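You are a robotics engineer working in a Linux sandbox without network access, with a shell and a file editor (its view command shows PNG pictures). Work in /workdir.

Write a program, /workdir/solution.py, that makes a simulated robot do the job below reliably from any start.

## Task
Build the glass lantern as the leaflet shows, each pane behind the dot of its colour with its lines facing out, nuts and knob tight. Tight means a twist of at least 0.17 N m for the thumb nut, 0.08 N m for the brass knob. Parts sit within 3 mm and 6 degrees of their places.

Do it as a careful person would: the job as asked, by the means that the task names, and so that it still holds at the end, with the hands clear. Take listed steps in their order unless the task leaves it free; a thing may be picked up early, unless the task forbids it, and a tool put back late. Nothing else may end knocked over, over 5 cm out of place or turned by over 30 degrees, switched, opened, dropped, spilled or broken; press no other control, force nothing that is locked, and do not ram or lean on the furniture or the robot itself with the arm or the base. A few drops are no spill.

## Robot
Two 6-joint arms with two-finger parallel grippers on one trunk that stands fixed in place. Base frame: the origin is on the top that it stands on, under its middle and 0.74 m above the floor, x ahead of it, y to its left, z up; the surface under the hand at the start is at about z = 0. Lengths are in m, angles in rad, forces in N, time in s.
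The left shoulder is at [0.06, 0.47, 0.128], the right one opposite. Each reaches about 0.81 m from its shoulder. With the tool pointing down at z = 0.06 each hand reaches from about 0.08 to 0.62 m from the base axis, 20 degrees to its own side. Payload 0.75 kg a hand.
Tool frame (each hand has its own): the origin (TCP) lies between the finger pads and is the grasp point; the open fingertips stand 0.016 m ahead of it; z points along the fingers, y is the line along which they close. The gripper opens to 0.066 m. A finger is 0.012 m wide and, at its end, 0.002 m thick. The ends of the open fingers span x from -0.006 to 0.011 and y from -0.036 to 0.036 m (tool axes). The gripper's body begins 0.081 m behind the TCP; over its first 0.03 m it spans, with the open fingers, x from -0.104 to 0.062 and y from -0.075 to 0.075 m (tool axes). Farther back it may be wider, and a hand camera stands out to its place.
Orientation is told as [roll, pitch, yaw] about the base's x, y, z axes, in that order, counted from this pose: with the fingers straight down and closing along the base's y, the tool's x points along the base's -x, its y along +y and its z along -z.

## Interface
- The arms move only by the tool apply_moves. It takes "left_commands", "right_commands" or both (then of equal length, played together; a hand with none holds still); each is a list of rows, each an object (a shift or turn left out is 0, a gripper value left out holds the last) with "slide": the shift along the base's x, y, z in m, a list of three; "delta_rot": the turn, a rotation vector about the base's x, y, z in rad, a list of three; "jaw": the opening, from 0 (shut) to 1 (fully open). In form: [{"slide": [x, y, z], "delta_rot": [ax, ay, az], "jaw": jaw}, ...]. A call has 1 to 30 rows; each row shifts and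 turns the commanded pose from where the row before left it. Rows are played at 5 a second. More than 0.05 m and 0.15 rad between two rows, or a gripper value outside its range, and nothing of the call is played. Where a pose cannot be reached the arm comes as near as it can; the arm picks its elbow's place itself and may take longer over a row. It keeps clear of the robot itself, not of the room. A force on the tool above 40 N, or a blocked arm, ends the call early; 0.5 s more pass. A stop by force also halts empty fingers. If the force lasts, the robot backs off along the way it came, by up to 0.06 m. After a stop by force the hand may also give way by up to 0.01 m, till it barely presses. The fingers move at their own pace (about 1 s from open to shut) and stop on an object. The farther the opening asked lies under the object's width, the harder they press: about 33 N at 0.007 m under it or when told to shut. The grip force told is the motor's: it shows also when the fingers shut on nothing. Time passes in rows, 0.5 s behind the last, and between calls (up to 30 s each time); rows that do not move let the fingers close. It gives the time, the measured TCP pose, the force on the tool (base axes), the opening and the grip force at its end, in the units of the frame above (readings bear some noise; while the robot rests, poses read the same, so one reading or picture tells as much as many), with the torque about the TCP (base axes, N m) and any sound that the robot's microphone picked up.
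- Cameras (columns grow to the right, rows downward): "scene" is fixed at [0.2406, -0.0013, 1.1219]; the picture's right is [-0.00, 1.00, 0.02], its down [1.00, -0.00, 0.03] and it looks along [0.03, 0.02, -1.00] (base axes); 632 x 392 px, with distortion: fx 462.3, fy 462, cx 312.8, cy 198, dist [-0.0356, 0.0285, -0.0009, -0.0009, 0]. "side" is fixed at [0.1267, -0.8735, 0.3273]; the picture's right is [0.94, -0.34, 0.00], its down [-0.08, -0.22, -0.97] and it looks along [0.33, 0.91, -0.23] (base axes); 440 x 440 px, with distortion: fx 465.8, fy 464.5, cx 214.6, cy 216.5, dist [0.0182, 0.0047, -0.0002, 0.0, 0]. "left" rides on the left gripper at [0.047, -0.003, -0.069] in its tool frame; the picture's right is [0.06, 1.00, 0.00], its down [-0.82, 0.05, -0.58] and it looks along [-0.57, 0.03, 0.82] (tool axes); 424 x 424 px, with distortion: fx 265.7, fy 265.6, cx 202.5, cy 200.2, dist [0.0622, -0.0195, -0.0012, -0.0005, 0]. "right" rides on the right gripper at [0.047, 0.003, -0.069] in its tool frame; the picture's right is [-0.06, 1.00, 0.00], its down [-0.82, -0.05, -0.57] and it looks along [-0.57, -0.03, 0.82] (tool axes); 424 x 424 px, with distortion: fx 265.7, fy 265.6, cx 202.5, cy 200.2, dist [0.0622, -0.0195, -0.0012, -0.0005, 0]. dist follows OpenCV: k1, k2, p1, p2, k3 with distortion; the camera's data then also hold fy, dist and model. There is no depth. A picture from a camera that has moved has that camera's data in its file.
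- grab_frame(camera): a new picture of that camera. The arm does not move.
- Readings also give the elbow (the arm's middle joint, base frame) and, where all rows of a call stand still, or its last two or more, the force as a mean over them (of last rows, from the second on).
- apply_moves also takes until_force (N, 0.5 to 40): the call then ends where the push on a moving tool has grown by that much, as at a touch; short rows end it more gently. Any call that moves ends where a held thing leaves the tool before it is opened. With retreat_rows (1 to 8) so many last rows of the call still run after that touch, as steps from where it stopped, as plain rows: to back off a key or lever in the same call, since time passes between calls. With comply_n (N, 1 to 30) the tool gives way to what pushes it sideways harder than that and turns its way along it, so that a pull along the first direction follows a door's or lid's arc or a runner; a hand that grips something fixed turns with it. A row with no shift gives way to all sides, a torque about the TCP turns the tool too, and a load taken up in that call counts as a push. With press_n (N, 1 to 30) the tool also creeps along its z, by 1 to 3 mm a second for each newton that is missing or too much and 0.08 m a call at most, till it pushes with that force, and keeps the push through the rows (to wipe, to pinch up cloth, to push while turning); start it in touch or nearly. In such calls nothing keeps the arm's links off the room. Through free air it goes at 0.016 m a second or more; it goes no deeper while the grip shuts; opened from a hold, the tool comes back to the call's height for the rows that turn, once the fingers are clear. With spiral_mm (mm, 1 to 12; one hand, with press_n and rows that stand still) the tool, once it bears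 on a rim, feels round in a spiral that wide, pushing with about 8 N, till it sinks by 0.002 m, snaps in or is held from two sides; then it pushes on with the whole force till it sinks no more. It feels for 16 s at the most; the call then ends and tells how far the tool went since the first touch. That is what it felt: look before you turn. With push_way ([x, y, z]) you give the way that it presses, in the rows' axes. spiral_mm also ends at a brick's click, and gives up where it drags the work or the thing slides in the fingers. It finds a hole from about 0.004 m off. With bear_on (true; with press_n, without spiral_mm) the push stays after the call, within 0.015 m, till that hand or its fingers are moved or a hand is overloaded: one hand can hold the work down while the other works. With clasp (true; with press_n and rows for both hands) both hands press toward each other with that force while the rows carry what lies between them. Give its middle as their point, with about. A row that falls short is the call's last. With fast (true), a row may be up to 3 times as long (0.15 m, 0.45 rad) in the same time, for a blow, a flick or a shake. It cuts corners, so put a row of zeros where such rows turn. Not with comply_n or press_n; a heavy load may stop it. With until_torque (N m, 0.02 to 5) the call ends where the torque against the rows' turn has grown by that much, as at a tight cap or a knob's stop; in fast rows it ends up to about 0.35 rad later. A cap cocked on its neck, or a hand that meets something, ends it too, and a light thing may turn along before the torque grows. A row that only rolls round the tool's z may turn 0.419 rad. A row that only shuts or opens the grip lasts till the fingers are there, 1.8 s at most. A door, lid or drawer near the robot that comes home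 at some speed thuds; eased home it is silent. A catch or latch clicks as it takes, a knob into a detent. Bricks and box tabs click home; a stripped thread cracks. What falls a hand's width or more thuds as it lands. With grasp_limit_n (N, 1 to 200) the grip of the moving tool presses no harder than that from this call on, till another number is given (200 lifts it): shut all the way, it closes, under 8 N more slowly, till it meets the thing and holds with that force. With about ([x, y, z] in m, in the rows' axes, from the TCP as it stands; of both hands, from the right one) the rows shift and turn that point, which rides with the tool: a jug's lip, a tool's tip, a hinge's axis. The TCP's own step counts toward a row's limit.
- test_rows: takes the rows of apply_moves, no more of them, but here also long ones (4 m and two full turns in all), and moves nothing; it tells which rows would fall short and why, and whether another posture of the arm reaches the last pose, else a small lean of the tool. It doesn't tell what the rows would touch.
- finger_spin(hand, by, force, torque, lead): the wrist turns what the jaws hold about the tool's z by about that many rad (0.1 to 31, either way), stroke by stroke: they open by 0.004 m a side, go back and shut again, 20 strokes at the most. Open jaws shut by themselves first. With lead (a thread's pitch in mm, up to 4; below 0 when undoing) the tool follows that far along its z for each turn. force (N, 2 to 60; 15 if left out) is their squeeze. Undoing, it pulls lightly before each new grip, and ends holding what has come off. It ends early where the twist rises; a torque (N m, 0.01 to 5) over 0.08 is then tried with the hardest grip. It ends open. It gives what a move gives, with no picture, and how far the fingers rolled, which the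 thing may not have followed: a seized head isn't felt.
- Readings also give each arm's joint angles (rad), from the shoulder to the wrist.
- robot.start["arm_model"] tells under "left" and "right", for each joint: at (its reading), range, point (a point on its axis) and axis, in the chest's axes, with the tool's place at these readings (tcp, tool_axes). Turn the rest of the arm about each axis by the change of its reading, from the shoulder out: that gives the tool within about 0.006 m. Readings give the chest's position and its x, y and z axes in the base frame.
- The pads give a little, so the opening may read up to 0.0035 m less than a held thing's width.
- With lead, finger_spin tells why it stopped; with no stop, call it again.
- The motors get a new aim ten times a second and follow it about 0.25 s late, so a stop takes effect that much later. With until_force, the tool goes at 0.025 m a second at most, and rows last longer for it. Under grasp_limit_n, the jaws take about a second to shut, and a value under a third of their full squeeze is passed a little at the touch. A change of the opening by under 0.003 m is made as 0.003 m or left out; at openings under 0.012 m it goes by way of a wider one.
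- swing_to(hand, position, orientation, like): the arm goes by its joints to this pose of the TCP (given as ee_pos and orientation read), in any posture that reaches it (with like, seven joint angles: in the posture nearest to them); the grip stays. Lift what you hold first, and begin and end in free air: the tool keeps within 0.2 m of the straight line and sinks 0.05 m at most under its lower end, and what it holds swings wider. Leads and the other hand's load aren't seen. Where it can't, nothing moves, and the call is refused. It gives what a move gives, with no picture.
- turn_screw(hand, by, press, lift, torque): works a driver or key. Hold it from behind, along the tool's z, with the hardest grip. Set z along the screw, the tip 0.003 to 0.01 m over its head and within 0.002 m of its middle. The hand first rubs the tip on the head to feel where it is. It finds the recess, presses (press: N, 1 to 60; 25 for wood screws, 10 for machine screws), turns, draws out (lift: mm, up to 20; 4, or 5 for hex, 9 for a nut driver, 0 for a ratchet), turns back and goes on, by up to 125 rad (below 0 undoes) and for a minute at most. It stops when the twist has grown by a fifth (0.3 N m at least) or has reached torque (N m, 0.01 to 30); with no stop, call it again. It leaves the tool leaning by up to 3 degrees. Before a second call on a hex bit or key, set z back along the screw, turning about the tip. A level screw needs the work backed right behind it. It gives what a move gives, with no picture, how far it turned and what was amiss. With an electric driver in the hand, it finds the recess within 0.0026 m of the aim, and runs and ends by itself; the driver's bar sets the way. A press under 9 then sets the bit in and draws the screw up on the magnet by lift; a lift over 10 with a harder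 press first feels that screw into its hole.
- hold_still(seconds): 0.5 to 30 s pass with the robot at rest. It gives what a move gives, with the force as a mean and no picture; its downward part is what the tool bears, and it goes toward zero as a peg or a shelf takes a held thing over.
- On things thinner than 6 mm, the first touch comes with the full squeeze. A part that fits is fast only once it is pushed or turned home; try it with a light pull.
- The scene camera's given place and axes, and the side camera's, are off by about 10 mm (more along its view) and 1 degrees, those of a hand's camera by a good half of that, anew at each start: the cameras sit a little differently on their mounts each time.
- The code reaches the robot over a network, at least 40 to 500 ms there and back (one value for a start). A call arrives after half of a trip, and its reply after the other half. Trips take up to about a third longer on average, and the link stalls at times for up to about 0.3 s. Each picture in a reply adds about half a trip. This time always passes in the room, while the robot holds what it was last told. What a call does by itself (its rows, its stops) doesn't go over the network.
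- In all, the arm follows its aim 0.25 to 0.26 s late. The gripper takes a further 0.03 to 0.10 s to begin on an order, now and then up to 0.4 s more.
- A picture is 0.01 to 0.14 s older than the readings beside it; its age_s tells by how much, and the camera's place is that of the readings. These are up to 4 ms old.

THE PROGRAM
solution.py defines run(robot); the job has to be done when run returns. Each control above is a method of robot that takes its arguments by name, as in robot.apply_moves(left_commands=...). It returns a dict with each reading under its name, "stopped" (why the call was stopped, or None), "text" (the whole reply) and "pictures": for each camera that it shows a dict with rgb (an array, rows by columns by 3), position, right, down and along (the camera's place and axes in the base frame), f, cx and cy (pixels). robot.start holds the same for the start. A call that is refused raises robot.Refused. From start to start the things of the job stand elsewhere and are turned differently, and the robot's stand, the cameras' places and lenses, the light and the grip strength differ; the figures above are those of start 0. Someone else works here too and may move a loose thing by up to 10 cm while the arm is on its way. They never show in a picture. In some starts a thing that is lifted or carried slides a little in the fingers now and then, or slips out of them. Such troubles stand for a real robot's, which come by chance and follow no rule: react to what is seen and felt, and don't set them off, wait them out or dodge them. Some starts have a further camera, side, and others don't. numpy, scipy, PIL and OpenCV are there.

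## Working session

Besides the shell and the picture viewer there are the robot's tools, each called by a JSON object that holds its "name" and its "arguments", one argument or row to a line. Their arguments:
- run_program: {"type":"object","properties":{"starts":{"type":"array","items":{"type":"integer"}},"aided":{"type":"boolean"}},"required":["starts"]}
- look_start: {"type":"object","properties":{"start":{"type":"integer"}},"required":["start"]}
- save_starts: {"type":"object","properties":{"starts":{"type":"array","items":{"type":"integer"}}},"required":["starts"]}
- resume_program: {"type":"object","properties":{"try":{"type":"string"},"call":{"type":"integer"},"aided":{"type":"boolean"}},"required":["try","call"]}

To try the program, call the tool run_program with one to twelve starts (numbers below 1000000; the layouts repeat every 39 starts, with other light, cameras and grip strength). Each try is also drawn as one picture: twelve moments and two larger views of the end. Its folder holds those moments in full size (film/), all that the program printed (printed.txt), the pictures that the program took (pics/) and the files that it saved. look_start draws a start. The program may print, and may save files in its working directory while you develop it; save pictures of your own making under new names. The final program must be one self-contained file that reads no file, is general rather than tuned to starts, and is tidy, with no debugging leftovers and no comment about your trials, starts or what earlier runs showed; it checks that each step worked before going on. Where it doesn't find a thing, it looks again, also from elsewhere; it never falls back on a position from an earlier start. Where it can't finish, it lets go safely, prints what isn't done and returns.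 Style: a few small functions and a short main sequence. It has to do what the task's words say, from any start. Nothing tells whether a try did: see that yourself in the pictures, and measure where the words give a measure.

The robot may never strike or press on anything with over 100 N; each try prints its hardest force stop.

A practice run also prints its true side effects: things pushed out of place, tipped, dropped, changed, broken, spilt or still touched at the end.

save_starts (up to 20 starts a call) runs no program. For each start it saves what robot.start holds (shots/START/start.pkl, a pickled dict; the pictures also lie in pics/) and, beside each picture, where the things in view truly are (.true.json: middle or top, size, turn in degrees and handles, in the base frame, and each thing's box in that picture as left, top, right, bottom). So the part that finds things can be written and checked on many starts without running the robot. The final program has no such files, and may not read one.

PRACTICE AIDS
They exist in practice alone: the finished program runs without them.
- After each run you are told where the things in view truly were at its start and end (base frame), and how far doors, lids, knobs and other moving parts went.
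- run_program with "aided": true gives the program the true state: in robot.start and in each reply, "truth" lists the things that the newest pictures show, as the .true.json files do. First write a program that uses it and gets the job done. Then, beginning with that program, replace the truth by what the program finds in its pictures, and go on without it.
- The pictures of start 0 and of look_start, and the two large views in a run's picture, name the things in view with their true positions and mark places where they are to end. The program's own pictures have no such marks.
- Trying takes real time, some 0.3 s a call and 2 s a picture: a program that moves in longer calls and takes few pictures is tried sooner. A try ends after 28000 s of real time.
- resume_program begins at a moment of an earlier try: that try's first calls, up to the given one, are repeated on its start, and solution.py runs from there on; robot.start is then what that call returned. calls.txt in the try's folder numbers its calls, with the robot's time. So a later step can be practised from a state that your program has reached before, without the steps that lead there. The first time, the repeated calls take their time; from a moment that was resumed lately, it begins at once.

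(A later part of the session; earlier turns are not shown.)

```bash
cd /workdir && ls && wc -l src/*.py && cat src/j_build.py
```

```text
__pycache__
build.sh
dev
dryall.sh
final_036.py
pics
py
runs
shots
solution.py
src
src_026
src_028
src_029
src_030
src_032
src_034
src_035
src_036
src_037
src_039
src_040
src_ctx4
start0
tmp
tools.py
tools_edit.py
   141 src/a_geometry.py
   206 src/b_arm.py
   204 src/c_vision.py
   130 src/d_shapes.py
    65 src/e_calibrate.py
   116 src/f_bench.py
   335 src/g_find.py
   325 src/h_handle.py
   151 src/i_base.py
   470 src/j_build.py
  2143 total


# ---------------------------------------------------------------- building

Seat = collections.namedtuple("Seat", "name kind anchor local entry colour", defaults=[None])
LOOSE_FITS = ("cup", "candle", "cap")
LEVER = {"pane": 0.029, "ring": ROD_CIRCLE, "post": 0.015}
PROBES = [[0 * X, 0 * X]] + [[0 * X] + [r * heading(a * np.pi / 2) for a in (1, 3, 0, 2, 0.5, 2.5, 1.5, 3.5)] for r in (1, 2)]


def seats_of(dots):
    """The leaflet's steps after the first: which part goes where, and how far above its seat its guide begins."""
    posts = [Seat("post %d" % (k + 1), "post", "base", upright(RODS[k] + BASE_TOP * Z, (k + 3.5) * SIXTH),
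                  ROD_TOPS[k] - BASE_TOP) for k in range(6)]
    panes = [Seat(colour + " pane", "pane", "base", upright(PANE_CIRCLE * heading(k * SIXTH) + RAIL_TOP * Z, (k - 1.5) * SIXTH),
                  EAVES - RAIL_TOP, colour) for k, colour in enumerate(dots)]
    nuts = [Seat("thumb nut %d" % (k // 2 + 1), "nut", "base", pose(RODS[k] + ROOF * Z), ROD_TOPS[k] - ROOF) for k in (1, 3, 5)]
    return [Seat("cup", "cup", "base", pose(BASE_TOP * Z), 0.005),
            Seat("candle", "candle", "base", pose(0.0255 * Z), 0.0265),
            *posts,
            *panes,
            Seat("top ring", "ring", "base", pose(EAVES * Z), max(ROD_TOPS) - EAVES),
            *nuts,
            Seat("cap", "cap", "ring", pose(0.0032 * Z), 0.0048),
            Seat("knob", "knob", "cap", pose(0.0366 * Z), 0.008)]


def locate(bench, seat):
    return bench.seated(seat.anchor)[0].pose @ seat.local


def read_lines(bench, pane):
    """Looks at both faces of a pane, and turns its pose so that its y axis leaves the lined one."""
    arm, marks = bench.nearer_arm(pane.pose), []
    for _ in range(2):
        pane.pose = pane.pose @ upright(0 * Z, np.pi)
        facing, target = bearing(-pane.pose[:3, 1]), carry(pane.pose, 0.085 * Z)
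        poses = (viewpoint(arm, target, facing + skew, tipping(facing + skew, lean), distance)
                 for distance, lean, skew in itertools.product((0.2, 0.25), (0.4, 0.2), (0, 0.35, -0.35)))
        travel(bench, arm, first_free(bench, arm, poses), opening=OPEN)
        view = snap(arm)
        T, _ = refit(bench, [view], pane, [0.003] * 3 + [FIXED] * 3)
        marks.append(lines_on(view, T))
    if marks[0] > marks[1]:
        pane.pose = pane.pose @ upright(0 * Z, np.pi)


def fetch(bench, seat):
    """Takes the part for a seat, by way of a place on the table if no one arm can do it. Gives the part."""
    def best_way(parts):
        ways = [plan(bench, part, locate(bench, seat), seat.entry + 0.012, seat.kind in THREADS) for part in parts]
        return min(ways, key=lambda way: way.cost)

    parts = [part for part in bench.loose(seat.kind) if part.colour == seat.colour]
    if not parts:
        raise Trouble("no %s was found" % seat.kind)
    if seat.kind == "pane":
        read_lines(bench, parts[0])
    for part in parts:
        if part.lying:
            stand_up(bench, part)
    way = best_way(parts)
    if not way.arm and not HANDLING[seat.kind].turns:
        owner = bench.nearer_arm(locate(bench, seat))
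        part = min(parts, key=lambda part: owner.span(part.pose[:3, 3]))
        mover = bench.nearer_arm(part.pose)
        shift_part(bench, plan_shift(
            bench, part, lambda spots: 30 * (owner.span(spots) - 0.555).clip(0) + 5 * (mover.span(spots) - 0.555).clip(0),
            lambda spot: best_way([Part(part.kind, spot)]).cost))
        way = best_way([part])
    if not way.arm:
        raise Trouble("no arm can bring the %s to its place" % seat.kind)
    way.part.seat = seat._replace(local=seat.local @ inv(locate(bench, seat)) @ way.seat)
    bench.builder = way.arm
    take(bench, way)
    return way.part


def post_watcher(bench, arm, part):
    """Brings the other hand's camera to where it sees the mouth of a part's guide from the side."""
    watcher, seat, hold = bench.other(arm), locate(bench, part.seat), inv(part.pose) @ arm.tcp
    mouth = carry(seat, part.seat.entry * Z)
    heights = np.linspace(-0.02, max(0.05, offset_of(part, seat)[0][2] + 0.01), 5)
    sweep = [solid for height, turn in itertools.product(heights, np.arange(10 if part.kind in THREADS else 1) * np.pi / 5)
             for solid in hand(arm.within_reach(seat @ upright(height * Z, turn) @ hold, mouth), 0.045)]
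    across = arm.tcp[:3, 0 if part.kind in ("post", "pane", "ring") else 1]

    def cost_of(option):
        azimuth, dip, distance, ahead = option
        stale = sum(max(0, 0.7 - abs(wrap(azimuth - earlier))) for earlier in part.watched_from)
        return (0.7 * abs(heading(azimuth) @ across) + 0.1 * abs(azimuth - watcher.radial(mouth))
                + 1.5 * dip + 8 * distance + abs(ahead - 0.5) + 2 * stale)

    options = itertools.product(watcher.radial(mouth) + np.arange(-4, 5) * 0.25, (0.3, 0.45, 0.6),
                                (0.2, 0.225, 0.25, 0.28), (0.35, 0.5, 0.65))
    poses = (viewpoint(watcher, mouth, azimuth, tipping(azimuth, np.pi / 2 - dip - ahead), distance, ahead)
             for azimuth, dip, distance, ahead in sorted(options, key=cost_of))
    watcher.go(*route(bench, watcher, first_free(bench, watcher, poses, sweep)), opening=OPEN)
    bench.watcher, bench.mismatch = watcher, pose()
    part.watched_from = [bearing(-watcher.tcp[:3, 0])]


def both_views(bench, arm, part):
    """Pictures by the hand that works on a part and by the one that watches it."""
    if not bench.watcher:
        post_watcher(bench, arm, part)
    own, side = snap(arm), snap(bench.watcher)
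    side.pose = bench.mismatch @ side.pose
    side.blinds += fingers(inv(side.pose) @ arm.tcp, arm.opening)
    return [own, side]


def match(bench, views, body):
    """Fits the lantern, the watcher's camera and one part to both views at once.

    Gives the share of the part's outline that was found, or 1 where too little of it can show to doubt it."""
    (part,), before = body.things, views[1].pose
    marks, others = landmarks(bench, part)
    frame = upright(carry(locate(bench, part.seat), part.seat.entry * Z))
    bodies = [Body(bench.built, frame, LANTERN_FREEDOM), Body(views[1:], frame, [0.003] * 3 + [0.005] * 3), body]
    bodies += [Body([cap], cap.pose, [0.002] * 2 + [FIXED] * 4) for cap in marks if cap.kind == "cap"]
    hits, _ = adjust(views, [part] + marks, bodies, others=others)
    bench.mismatch = views[1].pose @ inv(before) @ bench.mismatch
    if share_of(np.concatenate(hits[1:])) < 0.35:
        raise Trouble("the lantern is no longer where it was seen")
    return share_of(hits[0]) if len(hits[0]) > 35 else 1.0


def in_seat(part):
    """A part in its guide as a body."""
    play = 0.002 if part.kind in LOOSE_FITS else 0.0007
    return Body([part], part.pose, [play, play, 0.003, FIXED, FIXED, 0.05 if part.handling.turns else FIXED])


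def see_offset(bench, arm, doubt=0.72):
    """Looks with both hands, and gives the held part's shift and turn from its seat."""
    part = arm.held
    views = both_views(bench, arm, part)
    if match(bench, views, in_fingers(arm)) < doubt:
        see_held(bench, arm, views)
        if match(bench, views, in_fingers(arm)) < 0.6 * LOOKS[part.kind].share:
            raise Trouble("the %s is not seen in the fingers" % part.seat.name)
    arm.grip = inv(arm.tcp) @ part.pose
    return offset_of(part, locate(bench, part.seat))


def over_seat(bench, arm, height, aside=np.zeros(3)):
    """The tool pose that has the held part at a height over its seat."""
    seat = arm.held.seat
    return carrying(arm, locate(bench, seat) @ pose(aside), height, seat.entry)


def hover(bench, arm):
    seat = arm.held.seat
    travel(bench, arm, over_seat(bench, arm, max(seat.entry + 0.03, max(ROD_TOPS) + 0.015 - locate(bench, seat)[2, 3])))
    see_offset(bench, arm)


def line_up(bench, arm, probe):
    """Brings the held part just over the mouth of its guide, till the picture shows it there. Gives the gap."""
    seat, play = arm.held.seat, arm.held.handling.play
    aside = 1.4 * play * probe
    for attempt in range(12):
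        arm.go(*[over_seat(bench, arm, seat.entry + height, aside) for height in (0.012, 0.004)], stride=0.004)
        shift, turn = see_offset(bench, arm)
        miss = norm((shift - aside)[:2] * ([0.6, 1] if seat.kind == "pane" else 1)) + 0.5 * abs(turn) * LEVER.get(seat.kind, 0)
        if miss < play * (1 + attempt / 8):
            break
    return shift[2] - seat.entry


def lower(bench, arm):
    """Lowers the held part for as long as it follows; tells whether it got to its seat."""
    def slide(start, end):
        levels = np.linspace(start, end, 4 + int(abs(end - start) / 0.005))
        arm.follow([over_seat(bench, arm, level) for level in levels], learn=0)

    seat, stalls = arm.held.seat, 0
    last = seat.entry
    while True:
        shift, _ = see_offset(bench, arm, 0.4)
        height, shallow = shift[2], seat.entry - shift[2] < min(0.015, max(0.005, seat.entry / 3))
        if norm(shift[:2]) > 0.0045:
            rise(arm, seat.entry + 0.004 - height)
            return False
        if height < min(0.003 + 0.0003 * stalls, seat.entry / 2):
            return True
        if height > last - 0.002:
            if shallow:
                return False
            stalls += 1
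        if stalls > 3:
            slide(height, seat.entry + 0.01)
            raise Trouble("the %s sticks" % seat.name)
        slide(height - 0.003, max(height - (0.02 if shallow or stalls else 1), -0.004 * (1 + min(stalls, 2))))
        last = height


def centre(bench, arm):
    """Sets a part that has play on its seat down again, till it stands in the middle."""
    for _ in range(3 * (arm.held.kind in LOOSE_FITS)):
        if norm(offset_of(arm.held, locate(bench, arm.held.seat))[0][:2]) > 0.0014:
            arm.alight(over_seat(bench, arm, -0.0005))
            see_offset(bench, arm, 0.4)


def insert(bench, arm):
    """Finds the mouth of the guide with the held part, and lowers the part to its seat."""
    for probes in PROBES:
        hover(bench, arm)
        for probe in probes:
            sink(arm, line_up(bench, arm, probe) + 0.009)
            if lower(bench, arm):
                return centre(bench, arm)
    raise Trouble("the %s does not go in" % arm.held.seat.name)


def height_of(bench, part):
    return offset_of(part, locate(bench, part.seat))[0][2]


def see_seated(bench, arm, part):
    """Measures a part in its guide with both hands; gives the share of its outline that was found."""
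    seat = locate(bench, part.seat)
    shift, turn = offset_of(part, seat)
    kept = [part.kind in LOOSE_FITS] * 2 + [part.kind in THREADS or 0.003 < shift[2] < 0.007]
    part.pose = seat @ upright(np.clip(shift * kept, [-0.003, -0.003, 0], [0.003, 0.003, 0.007]), turn * (part.kind == "post"))
    views = both_views(bench, arm, part)
    share = match(bench, views, in_seat(part))
    if part.kind == "post" and share < 0.8:
        on_rails = [locate(bench, part.seat) @ upright((RAIL_TOP - BASE_TOP) * Z, yaw) for yaw in np.arange(30) * np.pi / 15]
        part.pose, _ = refit(bench, views, part, in_seat(part).freedom, starts=on_rails)
        share = match(bench, views, in_seat(part))
    return share


def is_seated(bench, arm, part):
    """Whether a part is seen in its guide."""
    return see_seated(bench, arm, part) > max(0.43, 0.9 * LOOKS[part.kind].share)


def settle(bench, arm, part):
    """Takes hold again of a part that is in its guide but off its seat, and works it into place."""
    grip, turn = arm.grip, offset_of(part, locate(bench, part.seat))[1] * (part.kind == "post")
    twist = np.clip(-turn, -0.7, 0.7)
    close_in(bench, arm, part, upright(0 * Z, -turn - twist / 2) @ inv(grip), [0.02], see_seated, part.handling.force)
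    part.seated = False
    arm.go(turned_about(arm.tcp, part.pose[:3, 3], twist * Z), learn=0)
    if height_of(bench, part) > 0.002:
        sink(arm, height_of(bench, part) + 0.005)
    centre(bench, arm)
    let_go(arm)
    part.seated, arm.grip = True, grip


def leave(bench, arm, part):
    """Draws the open hand off a part and checks that the part sits on its seat; sets it right if it is a little off."""
    for play in (0.0016, 0.002, 0.0026):
        rise(arm, 0.045)
        part.seated = is_seated(bench, arm, part)
        shift, turn = offset_of(part, locate(bench, part.seat))
        if part.seated and norm(shift) < 0.003 and abs(turn) < 0.1 and (part.kind not in LOOSE_FITS or norm(shift[:2]) < play):
            part.pose = locate(bench, part.seat) @ pose(shift * [1, 1, 0] * (part.kind == "cap"))
            return
        if not part.seated or part.kind in THREADS:
            break
        settle(bench, arm, part)
    raise Trouble("the %s is not in its place" % part.seat.name)


# ---------------------------------------------------------------- screwing

# The twists are the wrist's readings, so they allow for its friction; the push keeps the cap from turning with the knob.
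Thread = collections.namedtuple("Thread", "enough plenty push")
THREADS = {"nut": Thread(0.3, 0.36, 0), "knob": Thread(0.17, 0.23, 11)}
PITCH, FLAT, ACROSS_FLATS = 0.001, np.pi / 4, 0.0233


def stroke_for(bench, arm, T):
    """The turn about the upright, by whole flats of a nut, that winds the wrist back from a pose, and the stroke from there."""
    angles = np.linspace(-2.78, 2.78, 38) - arm.readings_for(T)[5]
    free = [gap(hand(T @ upright(0 * Z, angle), 0.04), bench.fixtures) > 0.012 for angle in angles]
    runs = [[angle for angle, _ in run] for clear, run in itertools.groupby(zip(angles, free), lambda x: x[1]) if clear]
    longest = max(runs, key=len, default=[0])
    back = FLAT * np.floor(-longest[0] / FLAT)
    if longest[-1] + back < 0.3:
        raise Trouble("the hand has no room to turn")
    return back, longest[-1] + back


def turn_wrist(arm, aim, angle, **options):
    """Turns the wrist alone, clockwise, on from the joints' commands in aim."""
    aims = np.tile(aim, (2 + int(abs(angle) / 0.14), 1))
    aims[:, 5] += np.linspace(0, angle, len(aims))
    arm.play(aims, **options)
    if not is_holding(arm, arm.held):
        raise Trouble("the %s has slipped from the fingers" % arm.held.kind)


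def roll(arm, angle, push, **options):
    """Turns the wrist while the arm pushes down so many newtons."""
    turn_wrist(arm, arm.q + friction(arm.q)[0] + push * give(arm.q), angle, **options)


def tighten(arm, stroke, thread):
    """Turns the held part on in short steps, till the twist is there or the fingers slip; tells whether it is tight."""
    start, end, twist, peak = arm.tcp, arm.q[5] + stroke, 0, 0
    roll(arm, 0, thread.push)
    while arm.q[5] < end - 0.15:
        turn_wrist(arm, arm.aim, 0.1 if twist > 0.12 else 0.2, pause=2)
        if norm((arm.tcp - start)[:3, 3]) > 0.0065:
            break
        twist = arm.reply[arm.side + "_wrist_torque"][2]
        peak = max(peak, twist)
        if peak > thread.plenty or peak > max(thread.enough, twist + 0.05):
            break
    return peak > thread.enough


def check_square(arm):
    if arm.grip[2, 2] > -np.cos(0.17):
        raise Trouble("the %s has tipped in the fingers" % arm.held.kind)


def start_thread(bench, arm):
    """Sets the held part on its thread and gives it a first turn; it has to be seen upright and well down the thread."""
    part = arm.held
    check_square(arm)
    back, stroke = stroke_for(bench, arm, over_seat(bench, arm, 0))
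    part.seat = part.seat._replace(local=part.seat.local @ upright(0 * Z, back))
    hover(bench, arm)
    for probe in PROBES[0] + PROBES[1]:
        check_square(arm)
        sink(arm, line_up(bench, arm, probe) + 0.008)
        wound = arm.q[5]
        roll(arm, stroke, 6, until_torque=0.15)
        shift, _ = see_offset(bench, arm)
        if shift[2] < part.seat.entry - 0.0014 and norm(shift[:2]) < 0.003 and part.pose[2, 2] > np.cos(0.17):
            return arm.relax()
        roll(arm, wound - arm.q[5], 0)
    raise Trouble("the %s does not take its thread" % part.seat.name)


def regrip(bench, arm, part, height, on_corners):
    """Winds the open hand back and grips a part on its thread; gives the stroke that the wrist has from there."""
    seat = locate(bench, part.seat)
    azimuth = bearing(-(inv(seat) @ arm.tcp)[:3, 0]) + on_corners * FLAT / 2
    back, stroke = stroke_for(bench, arm, seat @ hold_of(part.kind, azimuth))
    part.pose, hold = lifted(seat, max(0, height)), hold_of(part.kind, azimuth + back)
    if norm((part.pose @ hold - arm.tcp)[:3, 3]) > 0.02:
        travel(bench, arm, lifted(part.pose @ hold, 0.03), opening=0.045)
        see_seated(bench, arm, part)
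    close_in(bench, arm, part, hold, [], see_seated, 33)
    return stroke


def fasten(bench, arm, part):
    """Turns a part down its thread, stroke by stroke, till it is tight."""
    thread, height, on_corners, tight = THREADS[part.kind], height_of(bench, part), False, False
    total = idle = 0
    while not tight:
        if total > 90 or idle > 25:
            raise Trouble("the %s does not get tight" % part.seat.name)
        stroke = regrip(bench, arm, part, height, on_corners)
        height, wound = (height + 2 * height_of(bench, part)) / 3, arm.q[5]
        if height < 0.0021:
            push = min(thread.push, 0.4 * arm.reply[arm.side + "_finger_force"]) * (1 + max(0, idle - 6) / 25)
            tight = tighten(arm, stroke, thread._replace(push=push))
        else:
            roll(arm, stroke, 4, until_torque=0.15)
        turned, on_corners = arm.q[5] - wound, arm.opening > ACROSS_FLATS
        arm.relax()
        let_go(arm)
        total, idle = total + max(1, turned), idle + turned * (height < 0.0006)
        height -= PITCH * turned / (2 * np.pi)


# ---------------------------------------------------------------- the job

def install(bench, seat):
    """Brings a part to its seat and checks it there; takes up the work where an earlier attempt left it."""
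    bench.due = seat.kind
    part = next((part for part in bench.seated(seat.kind) if part.seat.name == seat.name), None)
    bench.workpiece = part = part or bench.builder.held or fetch(bench, seat)
    if not part.seated:
        (start_thread if seat.kind in THREADS else insert)(bench, bench.builder)
        let_go(bench.builder)
        part.seated = True
    if seat.kind in THREADS:
        fasten(bench, bench.builder, part)
    leave(bench, bench.builder, part)
    bench.workpiece = None


def free_hands(bench):
    """Opens each hand, unless it carries a part, and raises it."""
    for arm in bench.arms:
        arm.relax()
        if arm.held and (arm.held.seated or not is_holding(arm, arm.held)):
            let_go(arm)
        elif not arm.held:
            arm.jaws(min(OPEN, arm.opening + 0.012))
    for arm in bench.arms:
        if arm.tcp[2, 3] < 0.22 and arm is not bench.watcher:
            rise(arm, 0.23 - arm.tcp[2, 3])


def stayed(bench, arm, part):
    """Whether a part that has left the fingers at its guide is seen in it, on a second look."""
    if apart(part.pose, locate(bench, part.seat)) > 0.01:
        return False
    travel(bench, arm, arm.within_reach(lifted(locate(bench, part.seat), 0.045) @ inv(arm.grip)), opening=part.handling.clear)
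    part.seated = is_seated(bench, arm, part)
    if not part.seated:
        bench.parts.remove(part)
    return part.seated


def recover(bench, attempt):
    """Sorts things out after a mishap. Every other time, or if the part is lost, looks over the whole table anew."""
    free_hands(bench)
    part, held = bench.workpiece, bench.builder.held
    bench.workpiece = part if held else None
    if part and (held or stayed(bench, bench.builder, part)) and attempt % 2:
        return
    for arm in bench.arms:
        if arm.held:
            put_away(bench, arm)
    bench.workpiece = None
    if bench.dots:
        take_stock(bench)
    if part and part.seated:
        stayed(bench, bench.builder, part)


def persist(bench, step, *arguments):
    """Tries a step, and tries again after a mishap or after pictures that gave nothing to work with."""
    for attempt in range(8):
        try:
            if attempt:
                recover(bench, attempt)
            return step(bench, *arguments)
        except (Trouble, ValueError) as trouble:
            print("Trouble:", trouble)
    raise Trouble("too many mishaps")


def withdraw(bench):
    """Stands whatever is still in hand on the table, and parks both arms."""
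    free_hands(bench)
    for arm in bench.arms:
        if arm.held:
            put_away(bench, arm)
        park(bench, arm)


def run(robot):
    bench, undone = Bench(robot), ["everything"]
    try:
        persist(bench, place_base)
        undone = [seat.name for seat in seats_of(bench.dots)]
        for seat in seats_of(bench.dots):
            persist(bench, install, seat)
            undone.remove(seat.name)
    except Trouble:
        print("Not done:", ", ".join(undone))
    try:
        persist(bench, withdraw)
    except Trouble:
        print("Not done: the hands are not parked")
```

```bash
cd /workdir && cat src/h_handle.py
```

```text
# ---------------------------------------------------------------- taking and setting down

# The openings on and clear of a part, the height of the hold on it and its depth beyond the TCP, the grip force,
# the number of equal turns on its seat (0 for a round part) and the play at the mouth of its guide.
Handling = collections.namedtuple("Handling", "width clear height depth force turns play")
HANDLING = {
    "cup": Handling(0.05, 0.056, 0.028, 0.013, 20, 0, 0.001),
    "candle": Handling(0.04, 0.052, 0.042, 0.006, 20, 0, 0.001),
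    "post": Handling(0.024, 0.038, 0.092, 0, 26, 1, 0.0008),
    "pane": Handling(0.006, 0.018, 0.091, 0, 26, 1, 0.0005),
    "ring": Handling(0.058, 0.066, 0.014, 0, 33, 6, 0.0008),
    "nut": Handling(0.025, 0.039, 0.008, 0.0125, 33, 0, 0.0008),
    "cap": Handling(0.052, 0.066, 0.027, 0.005, 26, 0, 0.0008),
    "knob": Handling(0.025, 0.039, 0.017, 0.007, 33, 0, 0.0008),
}
AS_IT_LIES = {"nut": Handling(0.012, 0.026, 0.006, 0.011, 33, 0, 0), "knob": Handling(0.025, 0.039, 0.017, 0.011, 33, 0, 0)}
Plan = collections.namedtuple("Plan", "cost arm part hold seat")
NO_PLAN = Plan(np.inf, None, None, None, None)


def hold_of(kind, azimuth, lean=0.0, depth=None):
    """The tool's pose in the frame of a part that it grips across the middle."""
    handling = HANDLING[kind]
    return pose(handling.height * Z, tool_axes(azimuth, tipping(azimuth, lean))) @ pose(-(depth or handling.depth) * Z)


def holds(part, straight):
    """The holds by which a part can be taken, each with how awkward it is."""
    kind, handling = part.kind, part.handling
    if part.stays_lying:
        pads, sides = (Z, (np.pi / 2, -np.pi / 2)) if kind == "nut" else (Y, (0, np.pi))
        return [(abs(lean) / 2, pose(handling.height * Z, rot(lean * pads) @ rot(np.pi / 2 * Y))
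                 @ upright(-handling.depth * Z, side)) for lean in np.arange(-3, 4) * 0.25 for side in sides]
    if part.lying:
        return [(less, hold_of(kind, azimuth, np.cos(azimuth) * (SLANTS[kind] + most - less), 0.011))
                for azimuth, most in ((0, 0.85), (np.pi, 0.72)) for less in (0, 0.15, 0.3)]
    if kind == "ring":
        middle, clearance = (RING_RADIUS + RING_BORE) / 2, max(0, 0.0035 - part.pose[2, 3])
        return [(0, pose(middle * heading(k * SIXTH) + clearance * Z) @ hold_of(kind, k * SIXTH + side * np.pi / 2))
                for k in range(6) for side in (1, -1)]
    azimuths, drops = ((0, np.pi), (0.006, 0, 0.012)) if kind == "pane" else (np.arange(24) * np.pi / 12, (0,))
    leans, dread = (0,) if straight else np.arange(-4, 5) * 0.12, 1 if handling.turns else 2
    return [(dread * abs(lean) + 2 * max(0, lean - 0.24) + 30 * abs(drop - drops[0]), lifted(hold_of(kind, azimuth, lean), -drop))
            for azimuth, lean, drop in itertools.product(azimuths, leans, drops)]


def turns_on(seat, part, count):
    """A part's pose on a seat in so many turns. One that lay on its side is left so, or slanting, to fall on its foot."""
    slant = TOPPLED[part.kind][0] if part.stays_lying else SLANTS[part.kind] if part.lying else 0
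    rest = pose(part.radius * np.sin(slant) * Z, rot(Y * slant))
    return [seat @ upright(0 * Z, k * 2 * np.pi / count) @ rest for k in range(count)]


def strain(arm, T, rise, slack=0.02):
    """How hard it is for an arm to bring its tool down to a pose from above, where it may fall short by the slack."""
    top = lifted(T, rise)
    excess = norm(arm.wrist(top)) - WRIST_REACH
    if excess > slack or not arm.reaches(T) or not arm.reaches(arm.within_reach(top)):
        return np.inf
    twist, bend = np.abs(arm.readings_for(T)[[3, 5]]), arm.readings_for(top)[4]
    if bend > JOINT_HIGH[4]:
        return np.inf
    stretch = 20 * max(0, excess + 0.012) + 100 * max(0, excess - 0.03)
    return stretch + 0.02 * twist.sum() + 2 * max(0, twist[1] - 2.6) + 2 * max(0, bend - 1.95)


def crowding(bench, arm, part, T, opening):
    """How near the hand comes to other things at a pose, and on its way down to it."""
    column = [hand(arm.within_reach(lifted(T, height)), opening) for height in (0, 0.05, 0.1, 0.15)]
    room = gap(sum(column, []), bench.obstacles(part), 0.015)
    points = np.vstack([solid.points for solid in column[0]])
    clutter = bench.from_clutter(points[points[:, 2] < 0.025]).min() if points[:, 2].min() < 0.012 else 1
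    return np.inf if room < 0.001 else 40 * (0.015 - room + max(0, 0.015 - clutter))


def effort_of_taking(bench, arm, part, T):
    """How hard it will be to take a part once it lies at a pose."""
    return min(awkward + strain(arm, T @ hold, 0.03) + crowding(bench, arm, part, T @ hold, 0.047)
               for awkward, hold in holds(Part(part.kind, T), False))


def remembered(function):
    """Keeps the results of a function of an arm and a pose."""
    known = {}

    def wrapper(arm, T):
        key = arm, (T.round(4) + 0.0).tobytes()
        return known[key] if key in known else known.setdefault(key, function(arm, T))
    return wrapper


def plan(bench, part, seat, rise, straight=False):
    """The easiest way for one arm to take a part and to set it on a seat, in any of its equal turns."""
    handling, options, best = part.handling, [], NO_PLAN
    seats = turns_on(seat, part, handling.turns or 24)
    strain_there = remembered(lambda arm, T: strain(arm, T, rise, 0.002 if straight else 0.042))
    crowding_here = remembered(lambda arm, T: crowding(bench, arm, part, T, min(OPEN, handling.width + 0.022)))
    crowding_there = remembered(lambda arm, T: crowding(bench, arm, part, T, handling.clear))
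    effort_after = remembered(lambda arm, T: effort_of_taking(bench, arm, part, T) if part.stays_lying else 0)
    for arm, (awkward, hold) in itertools.product(bench.arms, holds(part, straight)):
        cost = awkward + strain(arm, part.pose @ hold, 0.03)
        if cost < np.inf:
            options += [Plan(cost + strain_there(arm, seat @ hold), arm, part, hold, seat) for seat in seats]
    for way in sorted(options, key=lambda option: option.cost):
        if way.cost >= best.cost:
            break
        cost = way.cost + crowding_here(way.arm, part.pose @ way.hold) + crowding_there(way.arm, way.seat @ way.hold)
        cost += effort_after(way.arm, way.seat)
        if cost < best.cost:
            best = way._replace(cost=cost)
    return best


def refit(bench, views, part, freedom, frame=None, reach=(0, 0, 0), starts=()):
    """The pose that fits the views best, of those near the part's own and within reach of the starts."""
    others = solids_of(other for other in bench.parts if other is not part)
    best = fit(views, part, part.pose, freedom, frame, (5, 3, 2, 2), others)[:2]
    if best[1] < 0.8:
        for T in [T for start in starts for T in scan(views, part.shape, start, reach, others, 3)]:
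            T, share, _ = fit(views, part, T, freedom, frame, (5, 3, 2, 2), others)
            if share > best[1] + 0.12:
                best = T, share - 0.1
    return best


def see_loose(bench, arm, part, reach=0.004, view=None):
    """Corrects the pose of a part at rest; gives the share of its outline that was found."""
    reach = [reach, reach, 0 if part.lying else min(reach, 0.006 + np.ptp(LOOKS[part.kind].levels))]
    part.pose, share = refit(bench, [view or snap(arm)], part, *at_rest(part, part.pose, 0.0005 if part.lying else 0.003, 0.1),
                             reach, [part.pose])
    return share


def is_as_known(view, part):
    """Whether a post's grooves still lie as they were seen, and a pane still has its colour."""
    if part.kind == "post":
        return abs(groove_turn([(view, part.pose)])) < 0.3
    return part.kind != "pane" or pane_colours(Survey([view]), [part], COLOURS) == [part.colour]


def in_fingers(arm):
    """The held part as a body, which most easily swings about the line between the pads."""
    part = arm.held
    frame = pose(carry(arm.tcp, part.handling.depth * Z), part.pose[:3, :3] @ rot(Z * bearing(arm.grip[1, :3])))
    turn = {"post": 0.04, "ring": 0.04, "pane": 0.005}.get(part.kind, FIXED)
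    return Body([part], frame, [0.0007, 0.0015, 0.0015, 0.025, 0.009, turn])


def see_held(bench, arm, views):
    """Corrects the pose of the part in the fingers, where it may have swung or slid down."""
    (part,), frame, freedom = in_fingers(arm)
    swings = [angle * frame[:3, 0] for angle in np.arange(-6, 7) * (0.12 if part.kind in BRASS and len(views) > 1 else 0.04)]
    swings += [angle * frame[:3, 1] for angle in (-0.05, 0.05) if part.kind == "ring"]
    slide = min(0.014, LOOKS[part.kind].top / 3)
    starts = [turned_about(lifted(part.pose, 0.006 - slide), frame[:3, 3], swing) for swing in swings]
    part.pose, _ = refit(bench, views, part, freedom, frame, [0, 0, slide + 0.003], starts)
    arm.grip = inv(arm.tcp) @ part.pose


def is_holding(arm, part):
    return abs(arm.opening - part.handling.width + 0.0015) < 0.0035


def close_in(bench, arm, part, hold, heights, see, force):
    """Brings the open fingers round a part, seeing it anew at each of the heights, and shuts them."""
    for attempt, height in enumerate(heights + [0] * 7):
        arm.alight(arm.within_reach(lifted(part.pose @ hold, height)))
        if see(bench, arm, part) < 0.7 * LOOKS[part.kind].share:
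            raise Trouble("the %s is no longer where it was seen" % part.kind)
        if norm((part.pose @ hold - arm.tcp)[:3, 3]) < 0.0016 + 0.0003 * attempt:
            break
    else:
        raise Trouble("the fingers do not get round the " + part.kind)
    arm.jaws(0, force)
    if not is_holding(arm, part):
        raise Trouble("the fingers missed the " + part.kind)
    arm.held, arm.grip = part, inv(arm.tcp) @ part.pose
    arm.grip[1, 3] = inv(hold)[1, 3]


def rise(arm, height):
    start = arm.tcp
    arm.go(*[arm.within_reach(lifted(start, share * height)) for share in (0.5, 1)], stride=0.012)


def take(bench, way):
    """Grips a part and lifts it clear."""
    arm, part = way.arm, way.part
    opening = min(OPEN, part.handling.width + 0.022)
    travel(bench, arm, arm.within_reach(lifted(part.pose @ way.hold, 0.05)), opening=opening)
    view, expected = snap(arm), part.pose
    if see_loose(bench, arm, part, 0.015, view) < 0.75 * LOOKS[part.kind].share or not is_as_known(view, part):
        bench.letdowns.append(expected)
        raise Trouble("the %s is no longer as it was seen" % part.kind)
    close_in(bench, arm, part, way.hold, [0.022], see_loose, part.handling.force)
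    part.refuges = refuges(bench, arm, part, part.pose)
    rise(arm, 0.06)


def carrying(arm, seat, height, entry):
    """The tool pose that has the held part over its seat, tipped about the mouth of its guide if out of reach."""
    return arm.within_reach(lifted(seat, height) @ inv(arm.grip), carry(seat, entry * Z))


def offset_of(part, seat):
    """Where a part's origin is in the frame of its seat, and how far it is turned."""
    local = inv(seat) @ part.pose
    turns = part.handling.turns
    return local[:3, 3], wrap(bearing(local[:3, 0]), 2 * np.pi / turns) if turns else 0.0


def sink(arm, depth, stride=0.002):
    """Lowers the tool from where it is, with no sideways correction."""
    start = arm.tcp
    steps = np.linspace(0, depth, 2 + int(abs(depth) / stride))[1:]
    arm.follow([lifted(start, -step) for step in steps], learn=0)


def let_go(arm):
    part, arm.held = arm.held, None
    arm.jaws(part.handling.clear)


def feel_down(arm, seat):
    """Lowers the held part in steps for as long as it follows; tells whether it got down to the seat's level."""
    heights = [np.inf, (arm.held.pose - seat)[2, 3]]
    while -0.004 < heights[-1] < heights[-2] - 0.004:
        sink(arm, 0.008)
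        heights.append((arm.held.pose - seat)[2, 3])
    arm.relax()
    return heights[-1] < 0.006


def set_down(bench, arm, seat):
    """Stands the held part on the table, or in its holder, whose slot it feels for."""
    part = arm.held
    travel(bench, arm, carrying(arm, seat, 0.05, 0))
    for aside in (0, 1, -1, 2, -2, 0, 3, -3, 4, -4):
        see_held(bench, arm, [snap(arm)])
        arm.go(*[carrying(arm, seat @ pose(0.001 * aside * Y), height, 0) for height in (0.036, 0.026)], stride=0.005)
        if feel_down(arm, seat) or aside and part.kind != "pane":
            break
    else:
        raise Trouble("the %s does not come down" % part.kind)
    let_go(arm)
    rise(arm, 0.045)
    part.lying, part.handling = part.stays_lying, HANDLING[part.kind]
    part.pose = seat if part.lying else upright(part.pose[:3, 3], bearing(part.pose[:3, 0]))
    if see_loose(bench, arm, part, 0.012) < LOOKS[part.kind].share:
        raise Trouble("the %s did not stay where it was set down" % part.kind)


def free_spots(bench, part, cost_of):
    """Some places on the table with room for a part, apart from each other and the best first."""
    spots, chosen = CELLS[70:320:8, 90:-90:8].reshape(-1, 3), []
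    room = bench.room(spots, part) - part.radius
    headroom = np.min([solid.distance(spots + 0.11 * Z) for solid in bench.obstacles(part)], axis=0)
    cost = cost_of(spots) + 10 * (0.05 - room).clip(0) + 3 * (0.12 - headroom).clip(0)
    cost += 0.3 * norm(spots - part.pose[:3, 3], axis=1)
    for index in np.argsort(cost):
        if room[index] > 0.015 and all(norm(spots[index] - spot) > 0.035 for spot in chosen):
            chosen.append(spots[index])
    return [pose(spot) for spot in chosen[:16]]


def stretch_of(arm):
    """A cost for places on the table, which grows where the arm must stretch."""
    return lambda spots: 10 * (arm.span(spots) - 0.5).clip(0)


def refuges(bench, arm, part, home):
    """The places where a part in hand may be left, each given once: where it stood, if no peg is there, then free ones."""
    if part.kind in ("pane", "ring") or home[2, 3] < 0.006 and not part.lying:
        yield home
    if part.kind != "pane":
        yield from free_spots(bench, part, stretch_of(arm))


def put_away(bench, arm):
    """Stands the held part where the hand has room for it."""
    part = arm.held

    def cost_of(seat):
        T = seat @ inv(arm.grip)
        return strain(arm, T, 0.05) + crowding(bench, arm, part, T, part.handling.clear)

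    for spot in part.refuges:
        seat = min(turns_on(spot, part, 1 if part.kind == "pane" else 12), key=cost_of)
        if cost_of(seat) < (3 if part.kind == "pane" else 0.8):
            return set_down(bench, arm, seat)
    raise Trouble("there is no place to put the %s down" % part.kind)


def plan_shift(bench, part, cost_of, onward=lambda spot: 0):
    """The way to a free place on the table, weighing what the place costs and what the way on from there would."""
    best = NO_PLAN._replace(part=part)
    for rank, spot in enumerate(free_spots(bench, part, cost_of)):
        way = plan(bench, part, spot, 0.03)
        if way.cost < best.cost:
            best = min(best, way._replace(cost=way.cost + 0.05 * rank + onward(spot)), key=lambda way: way.cost)
        if best.cost < 0.8 + 0.2 * rank:
            break
    return best


def shift_part(bench, way):
    if not way.arm:
        raise Trouble("there is no way to move the %s" % way.part.kind)
    take(bench, way)
    set_down(bench, way.arm, way.seat)


def stand_up(bench, part):
    """Stands a lying part on its foot. One that lies awkwardly for that is first carried off as it lies."""
    cost_of = stretch_of(bench.nearer_arm(part.pose))
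    way = plan_shift(bench, part, cost_of)
    part.handling = AS_IT_LIES[part.kind]
    away = plan_shift(bench, part, cost_of)
    if away.cost + 0.3 < way.cost:
        shift_part(bench, away)
        way = plan_shift(bench, part, cost_of)
    part.handling = HANDLING[part.kind]
    shift_part(bench, way)
```

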